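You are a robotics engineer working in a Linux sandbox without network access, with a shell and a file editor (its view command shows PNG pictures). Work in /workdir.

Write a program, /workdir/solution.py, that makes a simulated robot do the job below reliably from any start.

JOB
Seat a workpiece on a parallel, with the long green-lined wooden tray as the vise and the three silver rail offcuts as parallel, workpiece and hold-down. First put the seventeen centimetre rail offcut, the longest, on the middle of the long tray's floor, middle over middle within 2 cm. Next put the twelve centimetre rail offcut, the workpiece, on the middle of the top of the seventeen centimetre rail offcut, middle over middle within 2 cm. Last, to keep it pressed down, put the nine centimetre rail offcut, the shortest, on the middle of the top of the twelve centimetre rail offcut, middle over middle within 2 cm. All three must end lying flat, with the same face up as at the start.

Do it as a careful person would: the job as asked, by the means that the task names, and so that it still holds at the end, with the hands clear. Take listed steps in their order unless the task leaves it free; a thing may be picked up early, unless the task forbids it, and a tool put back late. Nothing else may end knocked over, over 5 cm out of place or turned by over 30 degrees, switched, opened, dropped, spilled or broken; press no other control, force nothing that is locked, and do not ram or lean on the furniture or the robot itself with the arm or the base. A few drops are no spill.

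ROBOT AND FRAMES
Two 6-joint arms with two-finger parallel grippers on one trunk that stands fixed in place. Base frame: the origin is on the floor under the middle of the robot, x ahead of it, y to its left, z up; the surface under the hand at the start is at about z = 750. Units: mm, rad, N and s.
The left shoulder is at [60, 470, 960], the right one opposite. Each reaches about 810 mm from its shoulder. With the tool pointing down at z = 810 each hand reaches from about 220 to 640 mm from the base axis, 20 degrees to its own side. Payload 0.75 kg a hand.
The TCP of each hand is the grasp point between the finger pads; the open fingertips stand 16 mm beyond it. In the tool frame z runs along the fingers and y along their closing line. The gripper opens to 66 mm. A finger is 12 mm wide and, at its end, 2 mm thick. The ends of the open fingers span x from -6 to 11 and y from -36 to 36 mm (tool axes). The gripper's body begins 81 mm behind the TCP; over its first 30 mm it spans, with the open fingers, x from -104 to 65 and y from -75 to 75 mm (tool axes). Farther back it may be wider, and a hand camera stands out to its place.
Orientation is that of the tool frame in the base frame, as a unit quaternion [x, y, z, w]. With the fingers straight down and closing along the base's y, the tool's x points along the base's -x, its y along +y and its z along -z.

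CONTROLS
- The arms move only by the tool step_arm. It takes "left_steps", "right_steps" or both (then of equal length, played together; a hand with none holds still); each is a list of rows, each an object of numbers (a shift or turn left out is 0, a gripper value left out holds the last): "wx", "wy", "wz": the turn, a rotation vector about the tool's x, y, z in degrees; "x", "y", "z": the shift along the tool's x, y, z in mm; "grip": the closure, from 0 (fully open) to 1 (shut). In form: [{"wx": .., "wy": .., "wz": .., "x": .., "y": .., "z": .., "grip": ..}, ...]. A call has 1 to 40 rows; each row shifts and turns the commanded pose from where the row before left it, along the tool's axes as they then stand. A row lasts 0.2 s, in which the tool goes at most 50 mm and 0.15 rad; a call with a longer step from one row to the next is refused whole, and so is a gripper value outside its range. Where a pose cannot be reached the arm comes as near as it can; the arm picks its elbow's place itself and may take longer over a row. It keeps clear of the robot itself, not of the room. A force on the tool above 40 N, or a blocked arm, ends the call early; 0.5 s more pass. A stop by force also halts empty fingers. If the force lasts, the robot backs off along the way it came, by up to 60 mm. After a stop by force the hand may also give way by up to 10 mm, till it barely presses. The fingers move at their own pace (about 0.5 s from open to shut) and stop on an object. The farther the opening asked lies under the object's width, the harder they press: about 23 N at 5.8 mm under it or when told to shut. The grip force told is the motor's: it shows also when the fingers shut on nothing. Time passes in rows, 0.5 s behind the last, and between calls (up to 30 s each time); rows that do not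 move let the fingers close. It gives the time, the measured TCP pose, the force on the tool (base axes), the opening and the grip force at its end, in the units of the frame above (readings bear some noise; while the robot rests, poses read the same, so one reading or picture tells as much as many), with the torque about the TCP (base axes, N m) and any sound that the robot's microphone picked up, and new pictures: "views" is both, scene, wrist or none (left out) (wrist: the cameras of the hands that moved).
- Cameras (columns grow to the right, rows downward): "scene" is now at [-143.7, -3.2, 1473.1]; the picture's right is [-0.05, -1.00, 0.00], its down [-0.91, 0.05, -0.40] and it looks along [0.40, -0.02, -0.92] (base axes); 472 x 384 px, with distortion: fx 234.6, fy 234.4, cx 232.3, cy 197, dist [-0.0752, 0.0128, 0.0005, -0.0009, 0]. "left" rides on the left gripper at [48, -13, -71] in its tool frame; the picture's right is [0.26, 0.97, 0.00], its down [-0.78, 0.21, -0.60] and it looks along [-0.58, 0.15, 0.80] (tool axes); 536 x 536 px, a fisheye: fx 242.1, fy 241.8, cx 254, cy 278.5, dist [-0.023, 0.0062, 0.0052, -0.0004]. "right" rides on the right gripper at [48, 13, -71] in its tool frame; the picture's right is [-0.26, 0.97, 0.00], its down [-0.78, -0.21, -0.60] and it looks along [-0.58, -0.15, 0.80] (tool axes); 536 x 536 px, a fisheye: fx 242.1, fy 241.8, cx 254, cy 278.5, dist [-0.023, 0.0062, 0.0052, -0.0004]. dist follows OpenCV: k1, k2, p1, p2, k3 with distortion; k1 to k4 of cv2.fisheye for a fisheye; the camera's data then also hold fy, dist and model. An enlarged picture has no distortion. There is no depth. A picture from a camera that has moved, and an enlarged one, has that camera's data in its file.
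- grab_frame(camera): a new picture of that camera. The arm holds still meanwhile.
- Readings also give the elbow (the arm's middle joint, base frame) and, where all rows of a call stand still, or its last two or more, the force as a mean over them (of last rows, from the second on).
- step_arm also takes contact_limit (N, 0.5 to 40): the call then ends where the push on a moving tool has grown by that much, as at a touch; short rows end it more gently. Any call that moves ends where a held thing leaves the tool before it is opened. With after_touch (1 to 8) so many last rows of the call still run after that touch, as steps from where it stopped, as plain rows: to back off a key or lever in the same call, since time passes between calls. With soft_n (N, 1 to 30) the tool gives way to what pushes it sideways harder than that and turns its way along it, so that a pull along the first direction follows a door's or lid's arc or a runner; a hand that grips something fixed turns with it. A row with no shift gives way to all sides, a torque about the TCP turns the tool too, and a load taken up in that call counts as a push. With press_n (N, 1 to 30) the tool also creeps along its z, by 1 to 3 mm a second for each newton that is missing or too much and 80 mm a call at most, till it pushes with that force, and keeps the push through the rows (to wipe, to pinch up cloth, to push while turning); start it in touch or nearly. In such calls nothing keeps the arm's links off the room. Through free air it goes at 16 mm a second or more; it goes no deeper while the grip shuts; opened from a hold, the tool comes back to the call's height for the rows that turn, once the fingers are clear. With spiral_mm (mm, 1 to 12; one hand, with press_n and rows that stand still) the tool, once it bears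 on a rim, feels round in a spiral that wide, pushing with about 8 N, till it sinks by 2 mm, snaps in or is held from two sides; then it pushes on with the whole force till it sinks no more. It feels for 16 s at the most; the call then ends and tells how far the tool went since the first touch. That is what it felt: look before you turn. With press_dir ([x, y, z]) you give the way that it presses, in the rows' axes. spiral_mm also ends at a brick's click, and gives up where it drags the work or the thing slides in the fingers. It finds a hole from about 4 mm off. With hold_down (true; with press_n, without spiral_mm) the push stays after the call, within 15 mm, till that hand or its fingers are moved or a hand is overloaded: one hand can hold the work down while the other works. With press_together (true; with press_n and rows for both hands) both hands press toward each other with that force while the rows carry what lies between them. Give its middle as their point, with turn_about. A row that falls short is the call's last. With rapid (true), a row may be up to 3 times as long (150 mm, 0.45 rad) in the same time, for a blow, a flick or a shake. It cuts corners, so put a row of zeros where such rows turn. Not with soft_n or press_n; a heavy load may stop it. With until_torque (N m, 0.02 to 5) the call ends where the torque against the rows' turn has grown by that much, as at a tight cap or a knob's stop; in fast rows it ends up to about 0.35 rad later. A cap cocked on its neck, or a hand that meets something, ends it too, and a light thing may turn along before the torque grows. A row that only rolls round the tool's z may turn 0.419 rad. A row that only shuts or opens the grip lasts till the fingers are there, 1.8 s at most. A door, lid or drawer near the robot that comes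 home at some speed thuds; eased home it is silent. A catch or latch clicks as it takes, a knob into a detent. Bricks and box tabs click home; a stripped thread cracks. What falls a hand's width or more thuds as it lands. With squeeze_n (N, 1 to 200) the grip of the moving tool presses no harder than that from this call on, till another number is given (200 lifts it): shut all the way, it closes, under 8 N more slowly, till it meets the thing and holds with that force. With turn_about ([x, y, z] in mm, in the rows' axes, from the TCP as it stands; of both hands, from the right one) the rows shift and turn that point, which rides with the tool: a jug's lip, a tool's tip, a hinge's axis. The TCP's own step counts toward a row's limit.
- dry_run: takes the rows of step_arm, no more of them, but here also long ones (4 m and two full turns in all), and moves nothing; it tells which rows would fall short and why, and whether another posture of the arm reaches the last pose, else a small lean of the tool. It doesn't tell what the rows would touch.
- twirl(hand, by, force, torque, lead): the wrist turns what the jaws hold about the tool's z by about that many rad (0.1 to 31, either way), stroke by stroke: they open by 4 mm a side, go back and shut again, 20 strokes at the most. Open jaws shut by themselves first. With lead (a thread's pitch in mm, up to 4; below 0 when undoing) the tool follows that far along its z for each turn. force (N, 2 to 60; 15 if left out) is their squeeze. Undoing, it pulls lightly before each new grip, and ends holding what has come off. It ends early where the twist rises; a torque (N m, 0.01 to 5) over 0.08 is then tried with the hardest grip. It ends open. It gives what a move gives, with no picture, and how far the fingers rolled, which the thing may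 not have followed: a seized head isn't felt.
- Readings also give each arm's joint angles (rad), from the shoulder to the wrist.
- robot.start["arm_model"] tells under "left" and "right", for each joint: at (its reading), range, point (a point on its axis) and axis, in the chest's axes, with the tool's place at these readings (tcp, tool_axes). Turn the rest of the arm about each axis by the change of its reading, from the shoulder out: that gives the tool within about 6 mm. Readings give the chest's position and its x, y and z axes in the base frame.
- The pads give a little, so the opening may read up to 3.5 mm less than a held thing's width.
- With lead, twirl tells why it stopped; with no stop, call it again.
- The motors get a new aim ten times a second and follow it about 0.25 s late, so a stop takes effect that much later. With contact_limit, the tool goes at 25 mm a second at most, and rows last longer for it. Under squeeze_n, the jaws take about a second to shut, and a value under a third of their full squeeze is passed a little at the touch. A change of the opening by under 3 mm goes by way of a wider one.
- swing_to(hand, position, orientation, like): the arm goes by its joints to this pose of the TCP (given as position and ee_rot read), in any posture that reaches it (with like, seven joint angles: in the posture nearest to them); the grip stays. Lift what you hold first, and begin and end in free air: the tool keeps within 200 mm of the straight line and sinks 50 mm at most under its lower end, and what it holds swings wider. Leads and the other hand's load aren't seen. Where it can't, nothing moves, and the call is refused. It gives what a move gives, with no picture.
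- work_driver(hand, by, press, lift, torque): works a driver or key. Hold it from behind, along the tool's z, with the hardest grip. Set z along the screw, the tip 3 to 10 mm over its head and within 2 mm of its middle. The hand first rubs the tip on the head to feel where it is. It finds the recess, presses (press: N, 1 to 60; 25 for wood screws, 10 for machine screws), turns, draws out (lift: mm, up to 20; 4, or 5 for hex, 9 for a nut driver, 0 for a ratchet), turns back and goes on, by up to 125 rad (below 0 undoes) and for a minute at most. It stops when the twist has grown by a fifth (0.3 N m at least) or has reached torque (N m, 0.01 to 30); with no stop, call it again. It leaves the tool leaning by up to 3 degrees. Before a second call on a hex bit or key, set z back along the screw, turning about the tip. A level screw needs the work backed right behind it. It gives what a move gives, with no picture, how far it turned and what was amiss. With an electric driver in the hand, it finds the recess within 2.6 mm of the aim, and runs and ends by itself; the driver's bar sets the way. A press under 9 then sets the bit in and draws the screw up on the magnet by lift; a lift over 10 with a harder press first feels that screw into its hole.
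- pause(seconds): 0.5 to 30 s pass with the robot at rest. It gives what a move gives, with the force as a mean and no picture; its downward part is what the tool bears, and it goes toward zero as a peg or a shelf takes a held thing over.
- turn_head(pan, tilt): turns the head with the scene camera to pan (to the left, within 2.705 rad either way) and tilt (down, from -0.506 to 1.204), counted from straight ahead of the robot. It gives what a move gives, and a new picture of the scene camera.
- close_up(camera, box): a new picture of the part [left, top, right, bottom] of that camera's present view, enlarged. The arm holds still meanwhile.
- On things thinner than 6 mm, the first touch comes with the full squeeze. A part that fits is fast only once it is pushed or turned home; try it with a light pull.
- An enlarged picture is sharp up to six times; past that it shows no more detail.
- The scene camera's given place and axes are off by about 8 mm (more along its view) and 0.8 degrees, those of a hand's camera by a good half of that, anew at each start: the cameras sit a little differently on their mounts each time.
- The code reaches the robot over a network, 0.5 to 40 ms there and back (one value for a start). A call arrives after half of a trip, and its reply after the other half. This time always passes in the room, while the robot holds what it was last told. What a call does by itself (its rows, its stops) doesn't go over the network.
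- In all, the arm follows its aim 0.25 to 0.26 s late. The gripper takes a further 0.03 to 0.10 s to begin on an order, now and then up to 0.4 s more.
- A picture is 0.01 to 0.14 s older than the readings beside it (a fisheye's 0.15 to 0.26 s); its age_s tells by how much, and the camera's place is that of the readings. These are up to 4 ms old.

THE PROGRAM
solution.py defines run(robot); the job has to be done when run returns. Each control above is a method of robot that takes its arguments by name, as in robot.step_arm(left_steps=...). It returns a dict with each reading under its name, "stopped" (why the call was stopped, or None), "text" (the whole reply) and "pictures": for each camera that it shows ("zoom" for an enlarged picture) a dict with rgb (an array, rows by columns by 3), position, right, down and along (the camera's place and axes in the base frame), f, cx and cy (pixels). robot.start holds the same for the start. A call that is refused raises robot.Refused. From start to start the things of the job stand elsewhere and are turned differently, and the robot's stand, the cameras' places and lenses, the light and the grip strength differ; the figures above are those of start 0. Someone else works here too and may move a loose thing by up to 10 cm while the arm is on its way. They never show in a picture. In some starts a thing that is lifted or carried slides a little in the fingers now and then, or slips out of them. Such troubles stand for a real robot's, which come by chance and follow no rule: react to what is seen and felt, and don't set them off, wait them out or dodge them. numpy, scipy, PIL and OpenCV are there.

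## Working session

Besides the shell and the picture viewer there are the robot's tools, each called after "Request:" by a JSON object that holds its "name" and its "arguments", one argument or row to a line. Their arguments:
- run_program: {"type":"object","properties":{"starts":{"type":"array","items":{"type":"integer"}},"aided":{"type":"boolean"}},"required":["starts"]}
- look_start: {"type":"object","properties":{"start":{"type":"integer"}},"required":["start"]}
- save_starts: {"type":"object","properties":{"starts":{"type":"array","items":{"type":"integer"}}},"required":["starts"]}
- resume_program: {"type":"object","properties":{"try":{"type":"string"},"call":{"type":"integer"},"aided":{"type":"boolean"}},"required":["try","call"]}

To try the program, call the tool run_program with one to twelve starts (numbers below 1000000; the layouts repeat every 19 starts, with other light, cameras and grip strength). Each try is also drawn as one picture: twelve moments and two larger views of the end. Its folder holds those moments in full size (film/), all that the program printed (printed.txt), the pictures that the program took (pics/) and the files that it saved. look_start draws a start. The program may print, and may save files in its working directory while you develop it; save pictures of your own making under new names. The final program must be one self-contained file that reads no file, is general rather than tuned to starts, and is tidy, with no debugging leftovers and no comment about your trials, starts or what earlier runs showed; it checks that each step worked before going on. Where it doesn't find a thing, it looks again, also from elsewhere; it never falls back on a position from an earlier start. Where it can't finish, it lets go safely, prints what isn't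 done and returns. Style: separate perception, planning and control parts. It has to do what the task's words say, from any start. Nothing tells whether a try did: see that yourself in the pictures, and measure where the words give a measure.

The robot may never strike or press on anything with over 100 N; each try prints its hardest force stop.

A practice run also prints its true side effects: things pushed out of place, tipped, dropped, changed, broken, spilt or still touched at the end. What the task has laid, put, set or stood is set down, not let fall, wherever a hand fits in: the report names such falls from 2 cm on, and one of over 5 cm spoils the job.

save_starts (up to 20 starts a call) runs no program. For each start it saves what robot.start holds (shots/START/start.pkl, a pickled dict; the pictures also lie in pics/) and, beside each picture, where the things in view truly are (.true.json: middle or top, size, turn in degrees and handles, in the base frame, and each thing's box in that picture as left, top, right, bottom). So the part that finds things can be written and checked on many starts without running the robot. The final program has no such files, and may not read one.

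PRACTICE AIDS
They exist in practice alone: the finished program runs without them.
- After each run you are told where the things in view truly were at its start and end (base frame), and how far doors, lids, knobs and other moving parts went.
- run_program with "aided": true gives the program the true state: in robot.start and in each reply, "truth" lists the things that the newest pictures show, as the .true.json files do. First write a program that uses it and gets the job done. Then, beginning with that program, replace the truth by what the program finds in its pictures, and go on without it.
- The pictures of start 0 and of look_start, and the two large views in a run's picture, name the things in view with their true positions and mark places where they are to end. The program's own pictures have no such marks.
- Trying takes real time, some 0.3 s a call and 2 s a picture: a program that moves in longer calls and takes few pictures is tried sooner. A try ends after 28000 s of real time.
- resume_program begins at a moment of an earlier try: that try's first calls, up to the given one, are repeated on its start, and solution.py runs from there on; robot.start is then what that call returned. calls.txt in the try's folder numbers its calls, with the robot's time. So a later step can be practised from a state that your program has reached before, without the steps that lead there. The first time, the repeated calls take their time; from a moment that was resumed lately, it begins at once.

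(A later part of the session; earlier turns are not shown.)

View /workdir/dev/m0.png

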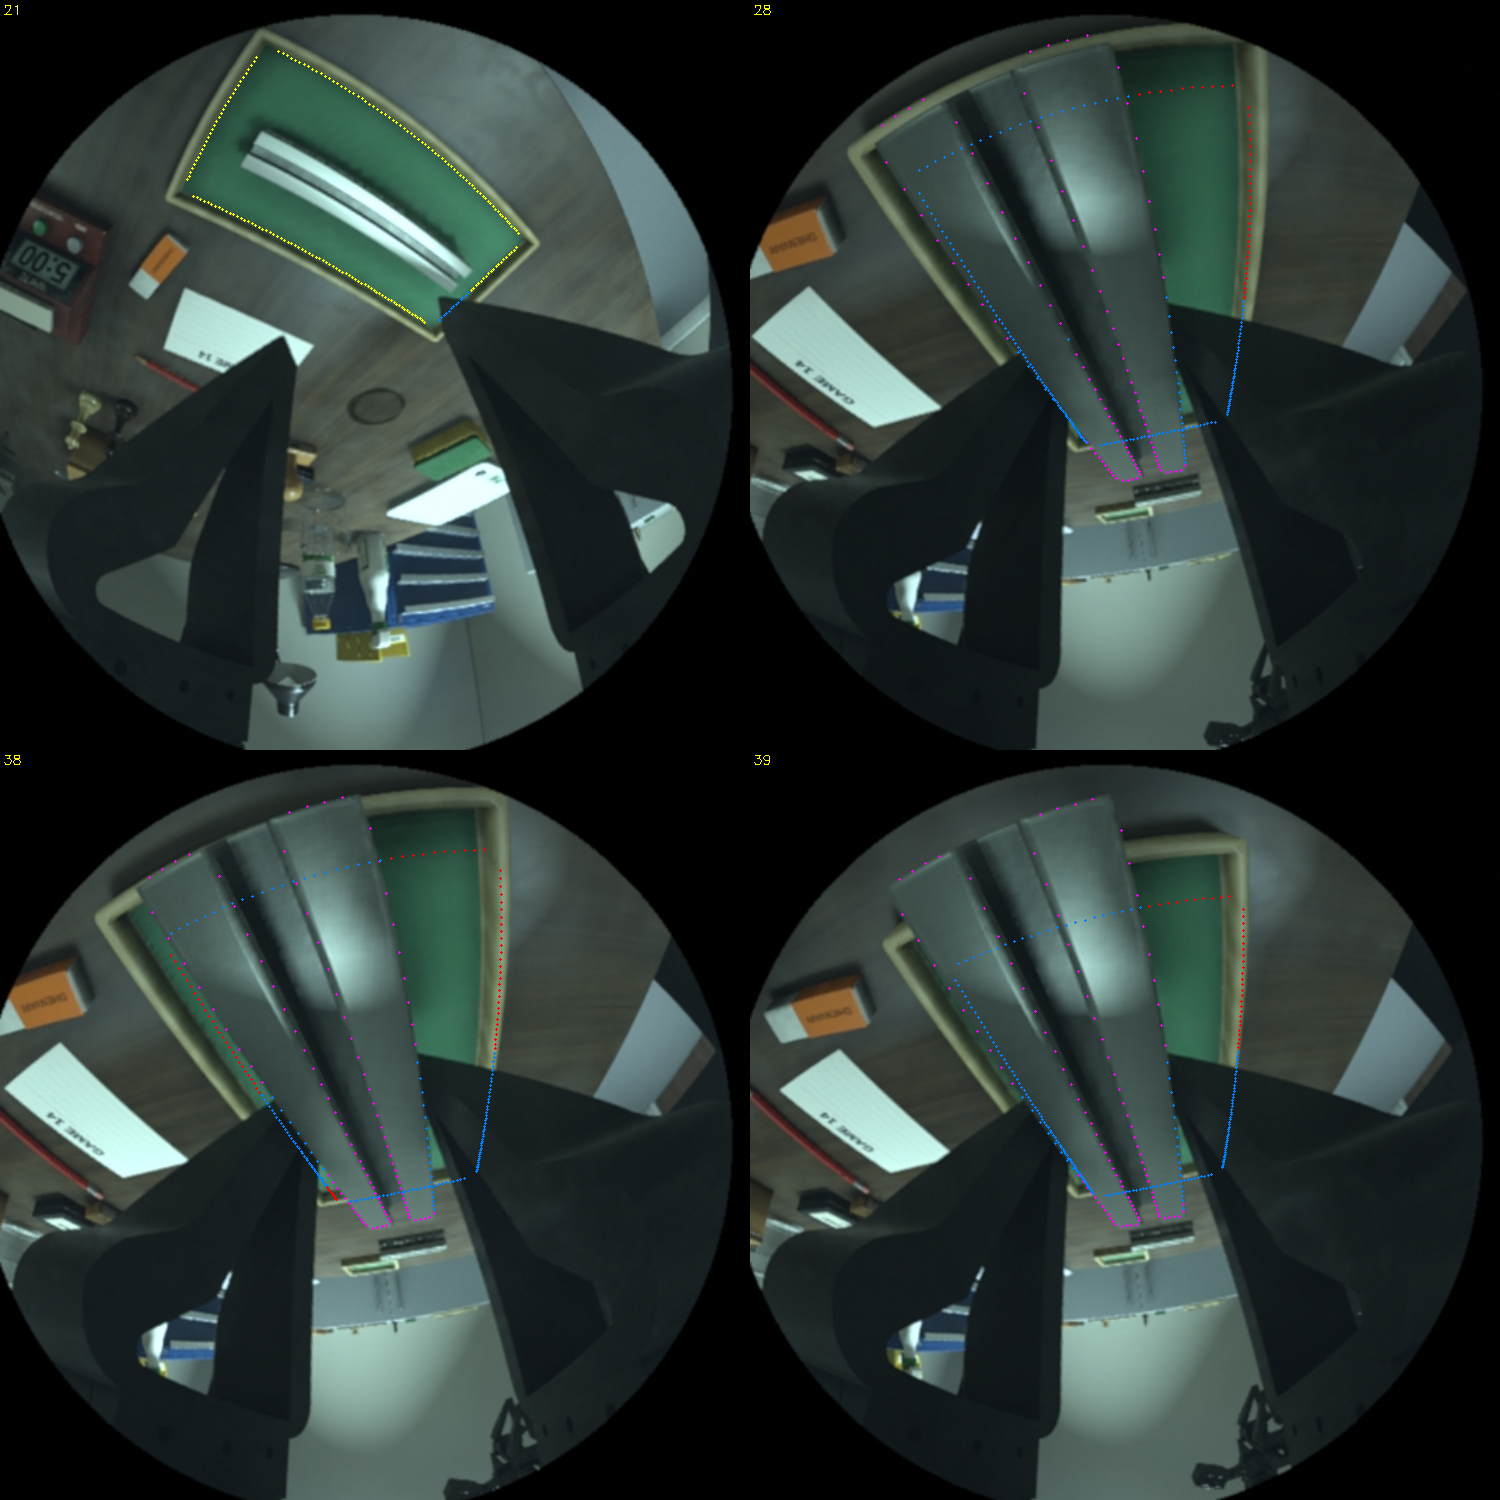

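```bash
cd /workdir; ls dev dev/old; wc -l dev/p*.py; mkdir -p dev/old/v12; cp dev/p*.py dev/old/v12/; cat dev/build.sh; cat dev/ov.py
```

```text
dev:
__pycache__
a.png
after_stop.py
b.png
build.sh
cam.py
cmp.py
crop.py
data.py
drop.py
ed.py
ev.sh
final_v11.py
harness.py
lay.py
m0.png
m1.png
m2.png
m3.png
mont.py
old
ov.py
p0_head.py
p1_perc.py
p2_plan.py
p3_ctrl.py
pa.py
pb.py
probe1.py
probe2.py
probe3.py
raw.py
show.py
slips.py
state.py
t1.py
t10.py
t11.py
t12.py
t13.py
t14.py
t15.py
t16.py
t17.py
t18.py
t19.py
t2.py
t20.py
t21.py
t22.py
t23.pkl
t23.py
t24.py
t24b.py
t25.py
t26.py
t27.py
t3.py
t4.py
t5.py
t6.py
t7.py
t8.py
t9.py
tiltcheck.py
touch.py
tr.py
traystat.py
unused.py
v1.py
v2.py
v3.py
v4.py
v5.py
v6.py

dev/old:
harness.py
p1_perc.py
p2_plan.py
p3_ctrl.py
v10
v11
v3
v4
v5
v6
v7
v8
v9
  109 dev/p0_head.py
  467 dev/p1_perc.py
  237 dev/p2_plan.py
  716 dev/p3_ctrl.py
    8 dev/pa.py
    5 dev/pb.py
   24 dev/probe1.py
   22 dev/probe2.py
   18 dev/probe3.py
 1606 total
#!/bin/bash
cd /workdir
cat dev/p0_head.py dev/p1_perc.py dev/p2_plan.py dev/p3_ctrl.py > solution.py
for extra in "$@"; do cat dev/$extra.py >> solution.py; done
python -m py_compile solution.py && wc -l solution.py
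import sys,pickle,numpy as np,cv2
sys.path.insert(0,'/workdir/dev'); from mont import mont
src=''.join(open(f'/workdir/dev/{n}.py').read() for n in ('p0_head','p1_perc','p2_plan','p3_ctrl')); exec(src)
def load(run): return pickle.load(open(f'/workdir/runs/{run}/log.pkl','rb'))
def draw(entry,scale=1.4):
    v=View(entry['picture']); im=cv2.resize(np.ascontiguousarray(np.asarray(entry['picture']['rgb'])[...,::-1]),None,fx=scale,fy=scale)
    for u in entry['uses']:
        v.pose=u['pose']; clear=np.unpackbits(u['clear'])[:v.light.size].reshape(v.light.shape)
        if u['kind']=='tray':
            P=u['result'] if u['result'] is not None else u['guess']; pts=carry(P,tray_edges(carry(inverse(P),v.pose[:3,3])).points); col=(0,255,255) if u['result'] is not None else (0,0,255)
        elif u['kind']=='track': pts=carry(u['fit'],rail_edges(u['length']).points); col=(255,0,255)
        else: continue
        v.clear=clear.astype(np.float32); px=v.project(pts)
        for p,s in zip(px,v.sees(px)): cv2.circle(im,tuple(int(x) for x in (p+.5)*scale),1,col if s else (255,128,0),-1)
    return im
if __name__=='__main__':
    L=load(sys.argv[1]); ns=[int(x) for x in sys.argv[2:]]
    mont([draw(L[n]) for n in ns],2,'/workdir/dev/m0.png',1,ns)
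```

```bash
cd /workdir; cat dev/p0_head.py dev/p1_perc.py
```

```text
"""Seat a workpiece on a parallel: stack three rail offcuts in the middle of the long tray.

The head camera finds the tray and the rails roughly. The hand cameras then fit models of
them to the edges in their pictures and guide each grasp and each set-down.

Lengths are mm and angles rad. A pose is a 4x4 matrix. A rail's frame lies in its middle and
the tray's in the middle of its floor, each with x along its length and z up.
"""
from dataclasses import dataclass, replace
from itertools import islice, product

import cv2
import numpy as np
from scipy.ndimage import gaussian_filter1d, maximum_filter1d
from scipy.optimize import least_squares
from scipy.spatial.transform import Rotation

LENGTHS = (170, 120, 90)            # the rails, from the bottom of the stack up
SIDE = 25.0                         # a rail's width and height
HALF = SIDE / 2
SLOT = 3.6                          # half the width of the slot in each face of a rail
TABLE_Z = 750.0
FLOOR_Z = 755.0                     # the tray's floor
FLOOR_HALF = (117.0, 57.0)
TRAY_HALF = (125.0, 65.0)
RIM = 11.0                          # the rim's height over the floor
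JAW_MAX = 66.0
DEG = np.pi / 180
FLIP = np.diag([-1.0, -1.0, 1.0, 1.0])   # a rail or the tray, end for end


class Trouble(Exception):
    """A step did not work; the text tells what was seen or felt."""


# ----------------------------------------------------------------------------- geometry

def make_pose(position=(0, 0, 0), turn=(0, 0, 0)):
    """The pose of a position and a rotation vector."""
    pose = np.eye(4)
    pose[:3, :3] = cv2.Rodrigues(np.array(turn, float))[0]
    pose[:3, 3] = position
    return pose


def level_pose(position, heading):
    return make_pose(position, (0, 0, heading))


def inverse(pose):
    result = np.eye(4)
    result[:3, :3] = pose[:3, :3].T
    result[:3, 3] = -pose[:3, :3].T @ pose[:3, 3]
    return result


def carry(pose, points):
    """Points given in the frame of the pose, in the outer frame."""
    return np.asarray(points, float) @ pose[:3, :3].T + pose[:3, 3]


def raised(pose, height):
    return make_pose((0, 0, height)) @ pose


def heading_of(pose):
    return np.arctan2(pose[1, 0], pose[0, 0])


def tilt_of(pose):
    return np.arccos(np.clip(pose[2, 2], -1, 1))


def levelled(pose):
    return level_pose(pose[:3, 3], heading_of(pose))


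def aligned(pose, other):
    """The pose or its end-for-end twin, whichever points more like the other pose."""
    return pose if pose[:3, 0] @ other[:3, 0] >= 0 else pose @ FLIP


def turn_between(start, goal):
    """The rotation vector, in the outer frame, that turns start into goal."""
    return Rotation.from_matrix(goal[:3, :3] @ start[:3, :3].T).as_rotvec()


def distance(one, other):
    """The horizontal distance of two poses."""
    return float(np.hypot(*(one[:2, 3] - other[:2, 3])))


def straight_path(start, goal, step, turn_step):
    """Evenly spaced poses after start, up to and with goal."""
    shift, turn = goal[:3, 3] - start[:3, 3], turn_between(start, goal)
    count = max(1, int(np.ceil(max(np.linalg.norm(shift) / step,
                                   np.linalg.norm(turn) / turn_step))))
    path = []
    for part in np.arange(1, count + 1) / count:
        pose = make_pose(turn=turn * part) @ start
        pose[:3, 3] = start[:3, 3] + shift * part
        path.append(pose)
    return path


def grid(*axes):
    """All combinations of the values, one in each row."""
    return np.array(list(product(*axes)), float)


# --------------------------------------------------------------------------- perception

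# Outline of a fingertip as the hand camera sees it: tool x, distance behind the pad, tool z.
FINGER_OUTLINE = np.array([(-5.6, 0, -8.0), (-1.3, 0, 16.0), (8.0, 0, 16.0),
                           (8.0, 2.8, 16.0), (13.3, 11.8, -8.0)])
FISHEYE_RADIUS = 262                # px; a hand camera's picture is dark beyond
FAINTEST_EDGE = 0.05                # step in log brightness that still counts as an edge
FAINTEST_END = 0.035                # step at a rail's end over another rail; gloss stays below it
FAINTEST_LINING = 0.09              # step to the tray's green; a wall's shade stays below it
BARE_SLOPE = 0.025                  # log brightness per mm; grain and gloss stay below it


@dataclass
class Play:
    """How a rail may lie off the pose at which it is expected, and what proves it there."""
    offsets: np.ndarray             # the shifts and turns that are tried
    slack: tuple                    # how far beyond them it may be off: along, up, and in pitch
    ends: int                       # how many of its ends must show
    least_merit: float


LYING = Play(grid(np.linspace(-20, 20, 15), np.linspace(-9, 9, 15), np.linspace(-9, 9, 7),
                  [0], [0], np.linspace(-3, 3, 3) * DEG), (20, 8, 6 * DEG), 1, 0.78)
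GRIPPED = Play(grid([0], np.linspace(-3, 3, 7), np.linspace(-10, 4, 8),
                    [0], np.linspace(-15, 15, 11) * DEG, [0]), (0.5, 8, 6 * DEG), 0, 0.7)
STACKED = Play(grid(np.linspace(-12, 12, 13), np.linspace(-7, 7, 15), [0],
                    [0], [0], np.linspace(-6, 6, 7) * DEG), (20, 1, 0.3 * DEG), 1, 0.75)


def sample(image, pixels):
    """The image's values at these pixels, which may come in any shape."""
    flat = pixels.reshape(-1, 2).astype(np.float32)
    padded = np.resize(flat, (-(-len(flat) // 1024), 1024, 2))
    values = cv2.remap(image, padded, None, cv2.INTER_LINEAR, borderMode=cv2.BORDER_REPLICATE)
    layers = image.shape[2:]
    return values.reshape(-1, *layers)[:len(flat)].reshape(pixels.shape[:-1] + layers)


class View:
    """A picture with its lens and its camera's pose."""

    def __init__(self, picture):
        axes = np.column_stack([picture["right"], picture["down"], picture["along"]])
        self.pose = make_pose(picture["position"], Rotation.from_matrix(axes).as_rotvec())
        self.focal = np.array([picture["f"], picture.get("fy", picture["f"])])
        self.centre = np.array([picture["cx"], picture["cy"]])
        self.fisheye = picture.get("model") == "fisheye"
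        self.dist = np.array(picture.get("dist", np.zeros(5)), float)
        colours = cv2.GaussianBlur(np.asarray(picture["rgb"], np.float32), (0, 0), 0.9)
        self.red, self.green, self.blue = cv2.split(np.log(colours + 12))
        self.light = np.log(colours.min(axis=2) + 12)      # silver outshines any colour here
        self.colour = np.ptp([self.red, self.green, self.blue], axis=0)
        self.outline = np.dstack([self.light, -0.5 * self.light, -self.colour])   # on any ground
        self.clear = np.zeros_like(self.light)      # 1 where nothing hides the table
        self.clear[2:-2, 2:-2] = 1
        if self.fisheye:
            rows, columns = np.indices(self.light.shape)
            outside = np.hypot(columns - self.centre[0], rows - self.centre[1]) > FISHEYE_RADIUS
            self.clear[outside] = 0

    def project(self, points):
        """The pixels of points in the base frame."""
        local = (np.asarray(points, float) - self.pose[:3, 3]) @ self.pose[:3, :3]
        if self.fisheye:
            radius = np.hypot(local[..., 0], local[..., 1]) + 1e-9
            angle = np.arctan2(radius, local[..., 2])
            flat = local[..., :2] * (angle * self._stretch(angle) / radius)[..., None]
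        else:
            flat = local[..., :2] / np.maximum(local[..., 2:], 1.0)
            square = (flat ** 2).sum(axis=-1, keepdims=True)
            flat = flat * (1 + self.dist[0] * square + self.dist[1] * square ** 2)
        return flat * self.focal + self.centre

    def _stretch(self, angle):
        return np.polyval([*self.dist[3::-1], 1], np.minimum(angle, 1.3) ** 2)

    def sees(self, pixels):
        return sample(self.clear, pixels) > 0.99

    def hide(self, corners):
        """Marks the convex body with these corners as standing in the way of the view."""
        share = np.linspace(0, 1, 8)[:, None, None, None]
        pixels = self.project(share * corners[:, None] + (1 - share) * corners[None])
        hull = cv2.convexHull(pixels.reshape(-1, 2).astype(np.int32))
        cv2.fillConvexPoly(self.clear, hull, 0)
        cv2.polylines(self.clear, [hull], True, 0, 5)

    def plan_pixels(self, frame, xs, ys):
        """The pixels of a grid in the frame's xy plane, with x down the rows."""
        x, y = np.meshgrid(xs, ys, indexing="ij")
        return self.project(carry(frame, np.stack([x, y, np.zeros_like(x)], axis=-1)))


@dataclass
class Edges:
    """Points on a thing's straight edges, in its own frame."""
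    points: np.ndarray
    along: np.ndarray
    rising: np.ndarray              # across the edge, toward its side of higher values
    group: np.ndarray

    @staticmethod
    def of(lines, spacing):
        """Samples lines given as (start, end, rising, group)."""
        rows = []
        for start, end, rising, group in lines:
            start, end = np.array(start, float), np.array(end, float)
            length = np.linalg.norm(end - start)
            count = max(4, int(length / spacing))
            rows += [(start + (end - start) * (i + 0.5) / count, (end - start) / length,
                      rising, group) for i in range(count)]
        return Edges(*map(np.array, zip(*rows)))

    def in_view(self, view, pose):
        """Each point's pixel, its edge's normal in the picture, and pixels per mm across it."""
        pixels = view.project(carry(pose, self.points))
        tangent = view.project(carry(pose, self.points + self.along)) - pixels
        normal = tangent[:, ::-1] * (1, -1) / np.linalg.norm(tangent, axis=1, keepdims=True)
        scale = ((view.project(carry(pose, self.points + self.rising)) - pixels) * normal).sum(1)
        return pixels, normal * np.sign(scale)[:, None], np.abs(scale)


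@dataclass
class Fit:
    pose: np.ndarray
    support: dict                   # per group of edges, the share of points borne out
    shown: dict                     # per group of edges, the share of points in view


def rail_edges(length, spacing=4.0):
    """The borders of the two bright bands on top of a rail."""
    end = length / 2
    lines = []
    for side in (-1, 1):
        for y, rising, group in ((HALF, -1, "side"), (SLOT, 1, "slot")):
            lines.append(((2 - end, side * y, HALF), (end - 2, side * y, HALF),
                          (0, side * rising, 0), group))
        for x, group in ((-end, "back"), (end, "front")):
            lines.append(((x, side * (SLOT + 1), HALF), (x, side * (HALF - 1), HALF),
                          (-np.sign(x), 0, 0), group))
    return Edges.of(lines, spacing)


def tray_edges(eye):
    """The border of the green as seen from eye (tray frame): a wall's foot, or the rim's top."""
    lines = []
    for axis, side in product((0, 1), (-1, 1)):
        outward, along = np.eye(3)[axis] * side, np.eye(3)[1 - axis]
        middle = outward * FLOOR_HALF[axis]
        if eye @ outward > FLOOR_HALF[axis]:
            middle[2] = RIM - 1
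        reach = along * (FLOOR_HALF[1 - axis] - 8)
        lines.append((middle - reach, middle + reach, -outward, ("end", "side")[axis]))
    return Edges.of(lines, 3.0)


def finger_outline(width, side):
    x, behind, z = FINGER_OUTLINE.T
    return np.column_stack([x, side * (width / 2 + behind), z])


def finger_edges(width):
    lines = []
    for side in (-1, 1):
        heel, far, near, outer, back = finger_outline(width, side)
        lines += [(heel, far, (-1, 0, 0), side), (far, near, (0, -side, 0), side),
                  (outer, back, (1, 0, 0), side)]
    return Edges.of(lines, 1.2)


def hide_fingers(view, tool, width):
    for side in (-1, 1):
        heel, far, near, outer, back = finger_outline(width, side)
        roots = [far + 3 * (heel - far), outer + 3 * (back - outer) + (8, 0, 0)]
        view.hide(carry(tool, [far, near, outer, *roots]))


def hide_rail(view, rail, length):
    view.hide(carry(rail, grid((-length / 2, length / 2), (-HALF, HALF), (-HALF, HALF))))


def nearest_edges(image, pixels, normal, reach):
    """How far along its normal (px) each pixel's edge lies, and how strong it is there."""
    steps = np.arange(-reach.max() - 1.5, reach.max() + 1.6, 0.5)
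    line = pixels[:, None] + normal[:, None] * steps[:, None]
    beside = (normal[:, ::-1] * (1.2, -1.2))[:, None]
    profile = sum(sample(image, line + k * beside) for k in (-1, 0, 1)) / 3
    rise, steps = np.atleast_3d(profile[:, 4:] - profile[:, :-4]).max(axis=2), steps[2:-2]
    weight = np.clip(1 - 0.5 * (steps / reach[:, None]) ** 2, 0, 1)
    weight[np.abs(steps) > reach[:, None]] = 0
    peak = (rise[:, 1:-1] >= rise[:, :-2]) & (rise[:, 1:-1] > rise[:, 2:])
    merit = (np.sqrt(np.maximum(rise, 0)) * weight)[:, 1:-1] * peak
    rows, best = np.arange(len(pixels)), merit.argmax(axis=1)
    before, at, after = (rise[rows, best + k] for k in range(3))
    fraction = np.clip(0.5 * (after - before) / np.maximum(2 * at - before - after, 1e-6), -1, 1)
    return steps[best + 1] + 0.5 * fraction, np.where(merit[rows, best] > 0, at, 0)


def fit_edges(view, image, edges, guess, spread, reaches, faintest=FAINTEST_EDGE):
    """Moves a model from its guessed pose onto the edges of the image.

    spread tells how far the guess may be off along and about the model's own axes, reaches
    how far (mm) from the model edges are sought in each round.
    """
    spread, state, pose = np.array(spread, float), np.zeros(6), guess

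    def pose_at(values):
        return guess @ make_pose(*np.split(values * spread, 2))

    def misfit(values):
        off = ((view.project(carry(pose_at(values), edges.points[used])) - aim) * across).sum(1)
        return np.concatenate([off * np.sqrt(weight), values * 1.5])

    for reach in reaches:
        pixels, normal, scale = edges.in_view(view, pose)
        span = np.clip(reach * scale, 2.0, 30.0)
        offset, strength = nearest_edges(image, pixels, normal, span)
        used = view.sees(pixels) & (strength > faintest)
        if used.sum() < 12:
            break
        aim, across = (pixels + normal * offset[:, None])[used], normal[used]
        weight = np.ones(used.sum())
        for _ in range(3):
            state = least_squares(misfit, state, method="lm", max_nfev=30).x
            off = misfit(state)[:-6] / np.sqrt(weight)
            weight = 1 / (1 + (off / (0.3 * span[used])) ** 2) ** 2
        pose = pose_at(state)
    pixels, normal, scale = edges.in_view(view, pose)
    offset, strength = nearest_edges(image, pixels, normal, np.clip(1.5 * scale, 2.5, 30.0))
    shown = view.sees(pixels)
    good = shown & (strength > faintest) & (np.abs(offset) < np.maximum(1.2, 0.8 * scale))
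    groups = {name: edges.group == name for name in set(edges.group.tolist())}
    support = {name: good[of].sum() / max(shown[of].sum(), 1) for name, of in groups.items()}
    return Fit(pose, support, {name: shown[of].mean() for name, of in groups.items()})


def best_match(view, image, edges, guess, offsets):
    """The guess, shifted and turned by that offset which best puts the model on edges."""
    poses = np.array([guess @ make_pose(offset[:3], offset[3:]) for offset in offsets])
    smooth = cv2.GaussianBlur(image, (0, 0), 1.5)
    sizes = {name: (edges.group == name).sum() for name in set(edges.group.tolist())}
    weight = np.array([sizes[name] ** -0.5 for name in edges.group.tolist()])
    normal = edges.in_view(view, guess)[1]
    pixels = view.project(np.einsum("kij,nj->kni", poses[:, :3, :3], edges.points)
                          + poses[:, None, :3, 3])
    rise = sample(smooth, pixels + 2 * normal) - sample(smooth, pixels - 2 * normal)
    merit = np.tanh(np.atleast_3d(rise).max(axis=2) / 0.2) * view.sees(pixels)
    return poses[(merit @ weight).argmax()]


def see_fingers(view, tool, width):
    """The tool's pose that puts the fingertips where the picture shows them, or None."""
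    edges = finger_edges(width)
    offsets = grid(range(-12, 13), range(-10, 11), range(-10, 13, 2), [0], [0], [0])
    guess = best_match(view, view.green, edges, tool, offsets)
    fit = fit_edges(view, view.green, edges, guess, (4, 4, 4, *[0.3 * DEG] * 3), (2, 1.5, 1))
    return fit.pose if min(fit.support.values()) > 0.6 else None


def guess_tray(view, middle, reach):
    """The level pose for which most green-to-wood borders around middle vote."""
    step = 2.0
    ticks = np.arange(-reach, reach + step, step)
    pixels = view.plan_pixels(make_pose((*middle, FLOOR_Z)), ticks, ticks)
    greenness = np.minimum(view.green - view.red, view.green - view.blue)
    green = cv2.GaussianBlur((sample(greenness, pixels) > 0.17).astype(np.float32), (0, 0), 1.5)
    wood = (sample(view.red - view.blue, pixels) > 0.2) & view.sees(pixels)
    slope = np.stack(np.gradient(green), axis=-1)
    border = (np.abs(green - 0.5) < 0.2) & (cv2.dilate(wood.astype(np.uint8), np.ones((5, 5))) > 0)
    points = ticks[np.argwhere(border)]
    inward = slope[border] / (np.linalg.norm(slope[border], axis=1, keepdims=True) + 1e-9)
    best, best_votes = None, 60
    for heading in np.arange(0, np.pi, 1.5 * DEG):
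        axes = level_pose((0, 0, 0), heading)[:2, :2]
        local, facing = points @ axes, inward @ axes
        place, votes, among = np.zeros(2), 0, np.ones(len(points), bool)
        for axis in (1, 0):
            voters = among & (np.abs(facing[:, axis]) > 0.96)
            asked = local[voters, axis] + np.sign(facing[voters, axis]) * FLOOR_HALF[axis]
            tally = np.histogram(asked, np.append(ticks, ticks[-1] + step) - step / 2)[0]
            tally = gaussian_filter1d(tally.astype(float), 2.5) * 2.5 * np.sqrt(2 * np.pi)
            place[axis], votes = ticks[tally.argmax()], votes + tally.max()
            among = np.abs(local[:, axis] - place[axis]) < FLOOR_HALF[axis]
        if votes > best_votes:
            best, best_votes = level_pose((*(middle + axes @ place), FLOOR_Z), heading), votes
    return best


def fit_tray(view, guess, slack, reaches, needs_end=True):
    """The tray's pose near the guess, or None. slack: how far height and tilt may be off.

    The stack may hide much of one side; the ends then make up for it. Where no end is needed
    and they are hardly in view, the tray keeps its place along its length.
    """
    edges = tray_edges(carry(inverse(guess), view.pose[:3, 3]))
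    in_view = view.sees(edges.in_view(view, guess)[0])
    endless = not needs_end and in_view[edges.group == "end"].mean() < 0.3
    spread = 0.5 if endless else 30, 30, slack[0], slack[1], slack[1], 10 * DEG
    fit = fit_edges(view, view.green - view.red, edges, guess, spread, reaches, FAINTEST_LINING)
    ends = fit.support["end"] * fit.shown["end"]
    sides = fit.shown["side"] > 0.15 and fit.support["side"] > 0.65 - ends / 5
    return fit.pose if sides and (endless or ends > 0.06 and fit.support["end"] > 0.45) else None


def find_tray(view, middle, reach, slack):
    guess = guess_tray(view, np.array(middle, float), reach)
    return None if guess is None else fit_tray(view, guess, slack, (15, 10, 6, 3, 2))


def stripe_evidence(plan):
    """Per cell of a plan (1 mm cells), how much the row around it looks like a rail's top."""
    rise = np.tanh(gaussian_filter1d(plan, 1.0, axis=1, order=1) / 0.05)
    up, down = maximum_filter1d(rise, 3, axis=1), maximum_filter1d(-rise, 3, axis=1)
    outer = np.minimum(np.roll(up, 12, axis=1), np.roll(down, -12, axis=1))
    slot = np.minimum(np.roll(down, 3, axis=1), np.roll(up, -3, axis=1))
    return 0.55 * outer + 0.45 * slot


def stripe_candidates(view, middle, z, reach, most=8):
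    """Level poses, in the plane at height z, of places that look like part of a rail's top."""
    ticks = np.arange(-reach, reach + 1.0)
    pixels = view.plan_pixels(make_pose((*middle, z)), ticks, ticks)
    grey = (view.sees(pixels) & (sample(view.colour, pixels) < 0.4)).astype(np.float32)
    plan = np.dstack([sample(view.light, pixels), cv2.blur(grey, (15, 15))])
    size, found = int(2.83 * reach) | 1, []
    for heading in np.arange(0, np.pi, 4 * DEG):
        axes = level_pose((0, 0, 0), heading)[:2, :2]
        back = np.column_stack([axes[::-1, ::-1], reach - axes[::-1].sum(axis=1) * (size // 2)])
        turned = cv2.warpAffine(plan, back, (size, size),
                                flags=cv2.INTER_LINEAR | cv2.WARP_INVERSE_MAP)
        merit = stripe_evidence(cv2.blur(turned[..., 0], (1, 9))) * (turned[..., 1] > 0.8)
        merit = cv2.blur(merit, (1, 70))
        for cell in np.argwhere((merit > 0.5) & (merit == cv2.dilate(merit, np.ones((41, 9))))):
            place = middle + axes @ (cell - size // 2)
            found.append((merit[tuple(cell)], level_pose((*place, z), heading)))
    kept = []
    for _, pose in sorted(found, key=lambda entry: -entry[0]):
        offsets = (np.abs(carry(inverse(other), pose[:3, 3])) for other in kept)
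        if len(kept) < most and not any(x < 45 and y < 6 for x, y, _ in offsets):
            kept.append(pose)
    return kept


def sloped(view, stripe, slope):
    """The pose that climbs by this angle and that the view shows on the same line as the stripe."""
    along, across = stripe[:3, 0] + (0, 0, np.tan(slope)), stripe[:3, 1]
    normal = np.cross(stripe[:3, 0], stripe[:3, 3] - view.pose[:3, 3])
    x, y, z = along - across * (along @ normal) / (across @ normal)
    pitch = make_pose(turn=(0, -np.arctan2(z, np.hypot(x, y)), 0))
    return level_pose(stripe[:3, 3], np.arctan2(y, x)) @ pitch


def slide_to_ends(view, stripe, length, scales):
    """The pose of a rail of this length on a stripe; it may look smaller or larger by scales."""
    best, best_merit = None, -np.inf
    xs, ys = np.arange(-220, 221.0), np.arange(-18, 19.0)
    bands = (np.abs(ys) > SLOT + 1) & (np.abs(ys) < HALF - 1)
    for turn in np.arange(-4, 4.1, 1.0) * DEG:
        frame = stripe @ level_pose((0, 0, 0), turn)
        plan = sample(view.light, view.plan_pixels(frame, xs, ys))
        total = np.cumsum(stripe_evidence(cv2.blur(plan, (1, 3)))[:, len(ys) // 2])
        rise = np.tanh(gaussian_filter1d(plan[:, bands].mean(axis=1), 1.2, order=1) / 0.08)
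        for span in sorted({round(length * scale) for scale in scales}):
            first = np.arange(len(xs) // 2 - span, len(xs) // 2)
            last = first + span
            beyond = total[first - 3] - total[first - 18] + total[last + 18] - total[last + 3]
            ends = np.maximum(rise, -rise / 2)[first] + np.maximum(-rise, rise / 2)[last]
            merit = 2 * (total[last] - total[first]) / span - beyond / 30 + ends / 2
            if merit.max() > best_merit:
                best_merit, best = merit.max(), frame.copy()
                top = carry(frame, (xs[first[merit.argmax()]] + span / 2, 0, 0))
                eye = view.pose[:3, 3]
                best[:3, 3] = eye + (top - eye) * length / span - HALF * frame[:3, 2]
    return best


def fit_rail(view, image, guess, length, slack, reaches):
    """Fits a rail near the guess. slack: how far it may be off along, up, and in pitch."""
    along, up, pitch = slack
    return fit_edges(view, image, rail_edges(length), guess,
                     (along, 20, up, 0.1 * DEG, pitch, 10 * DEG), reaches)


def rail_merit(fit, ends):
    """From 0 to 1, how well the picture bears out a rail and so many of its ends."""
    tips = sorted((fit.support[end] * (fit.shown[end] > 0.4) for end in ("back", "front")),
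                  reverse=True)[:ends]
    if fit.shown["side"] < 0.2 or min([fit.support["side"], *tips]) < 0.5:
        return 0.0
    lines = 0.6 * fit.support["side"] + 0.4 * fit.support["slot"]
    return 0.75 * lines + 0.25 * np.mean(tips) if tips else lines


def find_rails(view, middle, reach, tops, lengths, slopes=(0,)):
    """The poses, by length, of the rails around middle whose top lies near one of tops."""
    scales = np.arange(0.88, 1.13, 0.04) if view.fisheye else np.arange(0.96, 1.09, 0.03)
    slack = 20, 8, (6 if view.fisheye else 0.5) * DEG
    candidates = []
    for top in tops:
        stripes = stripe_candidates(view, np.array(middle), top, reach)
        for stripe, length, slope in product(stripes, lengths, slopes):
            guess = slide_to_ends(view, sloped(view, stripe, slope), length, scales)
            fit = fit_rail(view, view.outline, guess, length, slack, (4, 3, 2, 1.5))
            candidates.append((rail_merit(fit, ends=2), length, fit.pose))
    found = {}
    for merit, length, pose in sorted(candidates, key=lambda entry: -entry[0]):
        if merit > (0.88 if tilt_of(pose) < 10 * DEG else 0.92) and pose[2, 3] > TABLE_Z - 25:
            found.setdefault(length, pose)
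    return found


def track_rail(view, guess, length, play):
    """The pose of a rail that is within this play of the guess, or None.

    A fit may be drawn to the edge of a rail beneath, so the guess itself competes too.
    """
    def merit(fit):
        return 10 * rail_merit(fit, play.ends) + rail_merit(fit, play.ends + 1)

    image = view.light if play is STACKED else view.outline
    match = best_match(view, image, rail_edges(length), guess, play.offsets)
    fits = [fit_rail(view, image, start, length, play.slack, reaches)
            for start, reaches in ((guess, (3, 2, 1.5)), (match, (3, 2, 1.5)), (guess, ()))]
    best = max(fits, key=merit)
    return best.pose if rail_merit(best, play.ends) > play.least_merit else None


def shows_ends(view, rail, length):
    """Whether some edge, bright or dark, crosses a rail's top near each of its ends in view."""
    top, bands = raised(rail, HALF), (-10, -8, -6, 6, 8, 10)
    for end in (-length / 2, length / 2):
        pixels = view.plan_pixels(top, end + np.arange(-5, 6), bands)
        profile = sample(view.outline, pixels).mean(axis=1)
        if view.sees(pixels).all() and np.abs(profile[2:] - profile[:-2]).max() < FAINTEST_END:
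            return False
    return True


def find_stacked(view, seat, length):
    """The pose of a rail on this seat, or None.

    From above, the rail below looks much the same; but it runs on where this one would end,
    and a fit that may sink goes down to it.
    """
    rail = track_rail(view, seat, length, STACKED)
    if rail is None or not shows_ends(view, rail, length):
        return None
    free = fit_rail(view, view.light, rail, length, (20, 15, 0.3 * DEG), (4, 3, 2, 1.5))
    return rail if abs(free.pose[2, 3] - seat[2, 3]) < HALF else None


def is_missing(view, rail, length):
    """Whether the view shows that a rail, of which little may be in sight, is not there."""
    fit = fit_edges(view, view.light, rail_edges(length, 1.0), rail,
                    (3, 3, 0.3, 0.1 * DEG, 0.1 * DEG, 0.1 * DEG), (4, 3, 2))
    return fit.shown["side"] * length > 4 and sum(fit.support.values()) < 1


def is_bare(view, frame, half_length, half_width):
    """Whether no edge of anything crosses this rectangle of the frame's xy plane."""
    pixels = view.plan_pixels(frame, np.arange(-half_length, half_length + 1.0),
                              np.arange(-half_width, half_width + 1.0))
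    plans = (cv2.GaussianBlur(sample(channel, pixels), (0, 0), 2)
             for channel in (view.red, view.green, view.blue))
    steepest = max(np.hypot(*np.gradient(plan)).max() for plan in plans)
    return view.sees(pixels).all() and steepest < BARE_SLOPE
```

```bash
cd /workdir; cat dev/p2_plan.py
```

```text
# ----------------------------------------------------------------------------- planning

PAD = np.array([3.0, 0.0, 6.0])     # the middle of the pads' contact, in the tool frame
DOWN = np.diag([-1.0, 1.0, -1.0, 1.0])   # fingers down, camera looking ahead along x
SHOULDER, ELBOW, WRIST = 1, 2, 4    # places in the list of an arm's six joints
ROOM, LEAST_ROOM = 0.095, 0.06      # that a plan leaves to the joints' stops
PITCHES = np.array([0, 5, 10, 15, 20, 25, 30, -5, -10]) * DEG
LEANS = np.arange(0, 31, 5) * DEG
APPROACH = 110.0                    # the hand comes and goes along its fingers for so long
CARRY_GAP = 22.0                    # between a carried rail and the top of the stack
HOVER_GAP = 11.0                    # under a rail that is being lined up with its seat
LOWEST_CARRY = TABLE_Z + 42 + HALF  # clears the small things on the table
SPOT_GAP = 40.0                     # from the tray's wall to a rail that is laid aside


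class Chain:
    """An arm's kinematics, from the model that the robot gives."""

    def __init__(self, model, chest):
        self.live = [i for i, axis in enumerate(model["axis"]) if any(axis)]
        axes = np.array(model["axis"])[self.live] @ chest[:3, :3].T
        self.axes = axes / np.linalg.norm(axes, axis=1, keepdims=True)
        self.points = carry(chest, np.array(model["point"])[self.live])
        self.rest = np.array(model["at"])[self.live]
        self.low, self.high = np.array(model["range"])[self.live].T
        turn = Rotation.from_matrix(np.array(model["tool_axes"]).T).as_rotvec()
        self.tool = chest @ make_pose(model["tcp"], turn)
        self.shoulder = self.points[SHOULDER]
        self.wrist = carry(inverse(self.tool), self.points[WRIST])
        links = np.diff(self.points[[SHOULDER, ELBOW, WRIST]], axis=0)
        self.span = np.linalg.norm(links, axis=1).sum()

    def _links(self, joints):
        links = [np.eye(4)]
        for axis, point, angle in zip(self.axes, self.points, joints - self.rest):
            step = make_pose(turn=axis * angle)
            step[:3, 3] = point - step[:3, :3] @ point
            links.append(links[-1] @ step)
        return np.array(links[1:])

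    def pose(self, joints):
        return self._links(joints)[-1] @ self.tool

    def solve(self, pose, seed):
        """The joint angles near seed that give this pose, or None."""
        if np.linalg.norm(carry(pose, self.wrist) - self.shoulder) > self.span:
            return None
        joints = np.array(seed, float)
        for _ in range(30):
            links = self._links(joints)
            now = links[-1] @ self.tool
            error = np.concatenate([pose[:3, 3] - now[:3, 3], 200 * turn_between(now, pose)])
            if np.abs(error).max() < 0.02:
                return (joints + np.pi) % (2 * np.pi) - np.pi
            axes = np.einsum("kij,kj->ki", links[:, :3, :3], self.axes)
            points = np.einsum("kij,kj->ki", links[:, :3, :3], self.points) + links[:, :3, 3]
            jacobian = np.hstack([np.cross(axes, now[:3, 3] - points), 200 * axes]).T
            step = np.linalg.lstsq(jacobian, error, rcond=1e-4)[0]
            joints += step * min(1, 0.4 / np.abs(step[:-1]).max(initial=1e-9))
        return None

    def allows(self, joints, room):
        """Whether the joints keep this room to their stops and from being stretched out."""
        return (joints is not None and min(joints[ELBOW] - 0.3, joints[WRIST]) > 5 * room
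                and (joints > self.low + room).all() and (joints < self.high - room).all())


@dataclass
class Plan:
    """How one arm moves a rail from start to goal. The hand faces along the rail's x."""
    arm: "Arm"
    start: np.ndarray
    goal: np.ndarray
    seat: np.ndarray                # where the rail belongs in the end; the goal may be a stop
    room: float                     # that the joints keep to their stops
    pitch: float                    # the fingers point ahead by this much, to reach farther
    lean: float = 0.0               # and aside at the start, to get under the robot's deck
    askew: float = 35 * DEG         # the least angle at which the rail crosses the tray's rim

    @property
    def to_seat(self):
        return distance(self.goal, self.seat) < 1

    def hand(self, rail, back=0.0):
        """The hand's pose that grips this rail's middle, or one so far back from it."""
        grip = make_pose((0, 0, 2.5 + 14 * np.tan(abs(self.lean))), (0, -self.pitch, 0))
        return rail @ grip @ DOWN @ make_pose(-PAD - (0, 0, back))

    @property
    def taken(self):
        """The rail's pose once the fingers, which may lean, have turned it square to them."""
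        return self.start @ make_pose(turn=(self.lean, 0, 0))

    def aloft(self, rail):
        """The pose over this one at which the rail is carried: low, but clear of the stack."""
        level = round((self.seat[2, 3] - FLOOR_Z - HALF) / SIDE)
        axis = np.outer(np.linspace(-0.5, 0.5, 21), (LENGTHS[level], 0, 0))
        local = np.abs(carry(inverse(self.seat) @ rail, axis))
        heights = [LOWEST_CARRY, self.start[2, 3] + CARRY_GAP]
        for below, length in enumerate(LENGTHS[:level]):
            gap = np.hypot(np.maximum(local[:, 0] - length / 2, 0), local[:, 1] / 2).min()
            over = self.seat[2, 3] - (level - below - 1) * SIDE + CARRY_GAP
            heights.append(over - max(gap - HALF, 0))
        return at_height(rail, max(heights))

    def stops(self):
        """The corners of the rail's way, up to one from which the camera sees the tray's end.

        A rail that slips and lands along an edge rolls onto another face. So it crosses the
        rim at an angle, and it comes over the stack lengthwise.
        """
        stops = [self.goal @ make_pose((-20 - 150 * self.pitch, 0, 0))] if self.to_seat else []
        if stops and self.seat[2, 3] > FLOOR_Z + SIDE and distance(self.start, self.seat) > 40:
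            stops.insert(0, self.goal @ make_pose((-TRAY_HALF[0] - 25, 0, 0)))
        stops = stops or [self.goal]
        lifted = levelled(self.taken @ make_pose((0, 0, APPROACH)))
        stops = [lifted, *across_rim(lifted, stops[0], self.seat, self.askew), *stops]
        return [self.aloft(stop) for stop in stops]

    def way(self):
        """The carried rail's poses, close together, through all the stops."""
        stops = self.stops()
        legs = (straight_path(start, goal, 18, 0.08) for start, goal in zip(stops, stops[1:]))
        return [stops[0], *(self.aloft(rail) for leg in legs for rail in leg)]

    def route(self):
        """The hand's poses, from the approach to the retreat."""
        rails = [self.taken, *self.stops(), self.aloft(self.goal), self.goal]
        return [self.hand(self.taken, APPROACH), *map(self.hand, rails),
                self.hand(self.goal, APPROACH)]

    def strain(self):
        """How awkward the arm's postures are on the route; inf if it cannot take them."""
        postures = []
        for hand in self.route():
            postures.append(self.arm.posture(hand, postures[-1] if postures else None, self.room))
            if postures[-1] is None:
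                return np.inf
        postures = np.array(postures)
        if np.abs(np.diff(postures, axis=0)).max() > 0.9 * np.pi:
            return np.inf
        roll = postures[:, -1]
        return (max(6 * self.pitch, -12 * self.pitch) + 1 / postures[:, ELBOW].min()
                + 0.15 * np.abs(roll).max() + 0.2 * np.abs(np.diff(roll)).sum())


def at_height(pose, z):
    return level_pose((*pose[:2, 3], z), heading_of(pose))


def across_rim(start, goal, tray, angle):
    """The pose, if one is needed, that turns a rail across the rim where its way leads in."""
    for pose in straight_path(start, at_height(goal, start[2, 3]), 4, 1):
        local = inverse(tray) @ pose
        inside = TRAY_HALF - np.abs(local[:2, 3])
        if inside.min() > 12:
            break
        if inside.min() > 4:
            wall = inside.argmin()
            nose_in = -np.sign(local[wall, 3] * local[wall, 1])
            lacking = angle - np.arcsin(-np.sign(local[wall, 3]) * local[wall, 0])
            turned = pose @ level_pose((0, 0, 0), nose_in * lacking)
            return [turned] if 0 < lacking < 1.8 * angle else []
    return []


def vantage(arm, point, height):
    """A hand pose from which the camera sees this point, clear of the fingers, or None."""
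    way = np.asarray(point) - arm.chain.shoulder[:2]
    facing = level_pose((*point, TABLE_Z), np.arctan2(way[1], way[0]))
    for pitch in np.arange(0, 51, 5) * DEG:
        hand = facing @ make_pose(turn=(0, -pitch, 0)) @ make_pose((38, 0, height)) @ DOWN
        if arm.posture(hand, room=ROOM) is not None:
            return hand
    return None


def transfers(arms, start, goal, seat, room=ROOM):
    """The ways, easiest first, in which these arms can carry a rail from start to goal."""
    plans = []
    for arm, first, last in product(arms, (start, start @ FLIP), (goal, goal @ FLIP)):
        pitched = (Plan(arm, first, last, seat, room, pitch) for pitch in PITCHES)
        plans += islice((plan for plan in pitched if plan.strain() < np.inf), 1)
    return sorted(plans, key=Plan.strain)


def relays(arm, arms, start, spots, seat, room):
    """The ways, easiest first, to those spots from which one of the arms can reach the seat."""
    pairs = []
    for spot in spots:
        there = transfers([arm], start, spot, seat, room)[:1]
        pairs += product(there, transfers(arms, spot, seat, seat, room)[:1] if there else [])
    return [there for there, _ in sorted(pairs, key=lambda pair: sum(map(Plan.strain, pair)))]


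def first_workable(plans, passed=0):
    """The first plan that keeps clear of the robot, leaning away from it if need be, or None.

    So many plans are passed over and come last.
    """
    plans = list(np.roll(plans[:4], -passed))
    tight = [replace(plan, askew=0.0, lean=-plan.start[0, 1] * angle,
                     pitch=max(plan.pitch - plan.start[0, 0] * angle, PITCHES.min()))
             for angle, plan in product(LEANS, plans)]
    for plan in plans + tight:
        if plan.strain() < np.inf and plan.arm.keeps_clear(plan.route()):
            return plan
    return None


def spots_around_tray():
    """Poses in the tray's frame where a rail might be laid on the table, next to a wall."""
    spots = []
    for quarter, side in product((0, 1), (0, 2)):
        wall = level_pose((0, 0, TABLE_Z + HALF - FLOOR_Z), (quarter + side) * np.pi / 2)
        slides = np.arange(-90, 91, 30) if quarter == 0 else (-30, 0, 30)
        spots += [wall @ make_pose((x, TRAY_HALF[1 - quarter] + SPOT_GAP, 0)) for x in slides]
    return spots


def is_seated(rail, seat):
    """Whether a rail lies flat on its seat, well within the job's 2 cm and safe from tipping."""
    along, across, up = np.abs(carry(inverse(seat), rail[:3, 3]))
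    return along < 13 and across < 6 and up < 7 and tilt_of(rail) < 6 * DEG


def resting(rail):
    """A measured rail, taken as level unless it clearly lies aslant."""
    return levelled(rail) if tilt_of(rail) < 6 * DEG else rail


def misalignment(rail, seat):
    """How far (mm) a rail over its seat is off across it, or in the lie of its ends."""
    local = np.abs(inverse(seat) @ rail)
    return max(local[0, 3] / 2, local[1, 3], 40 * local[1, 0], 30 * local[2, 0])
```

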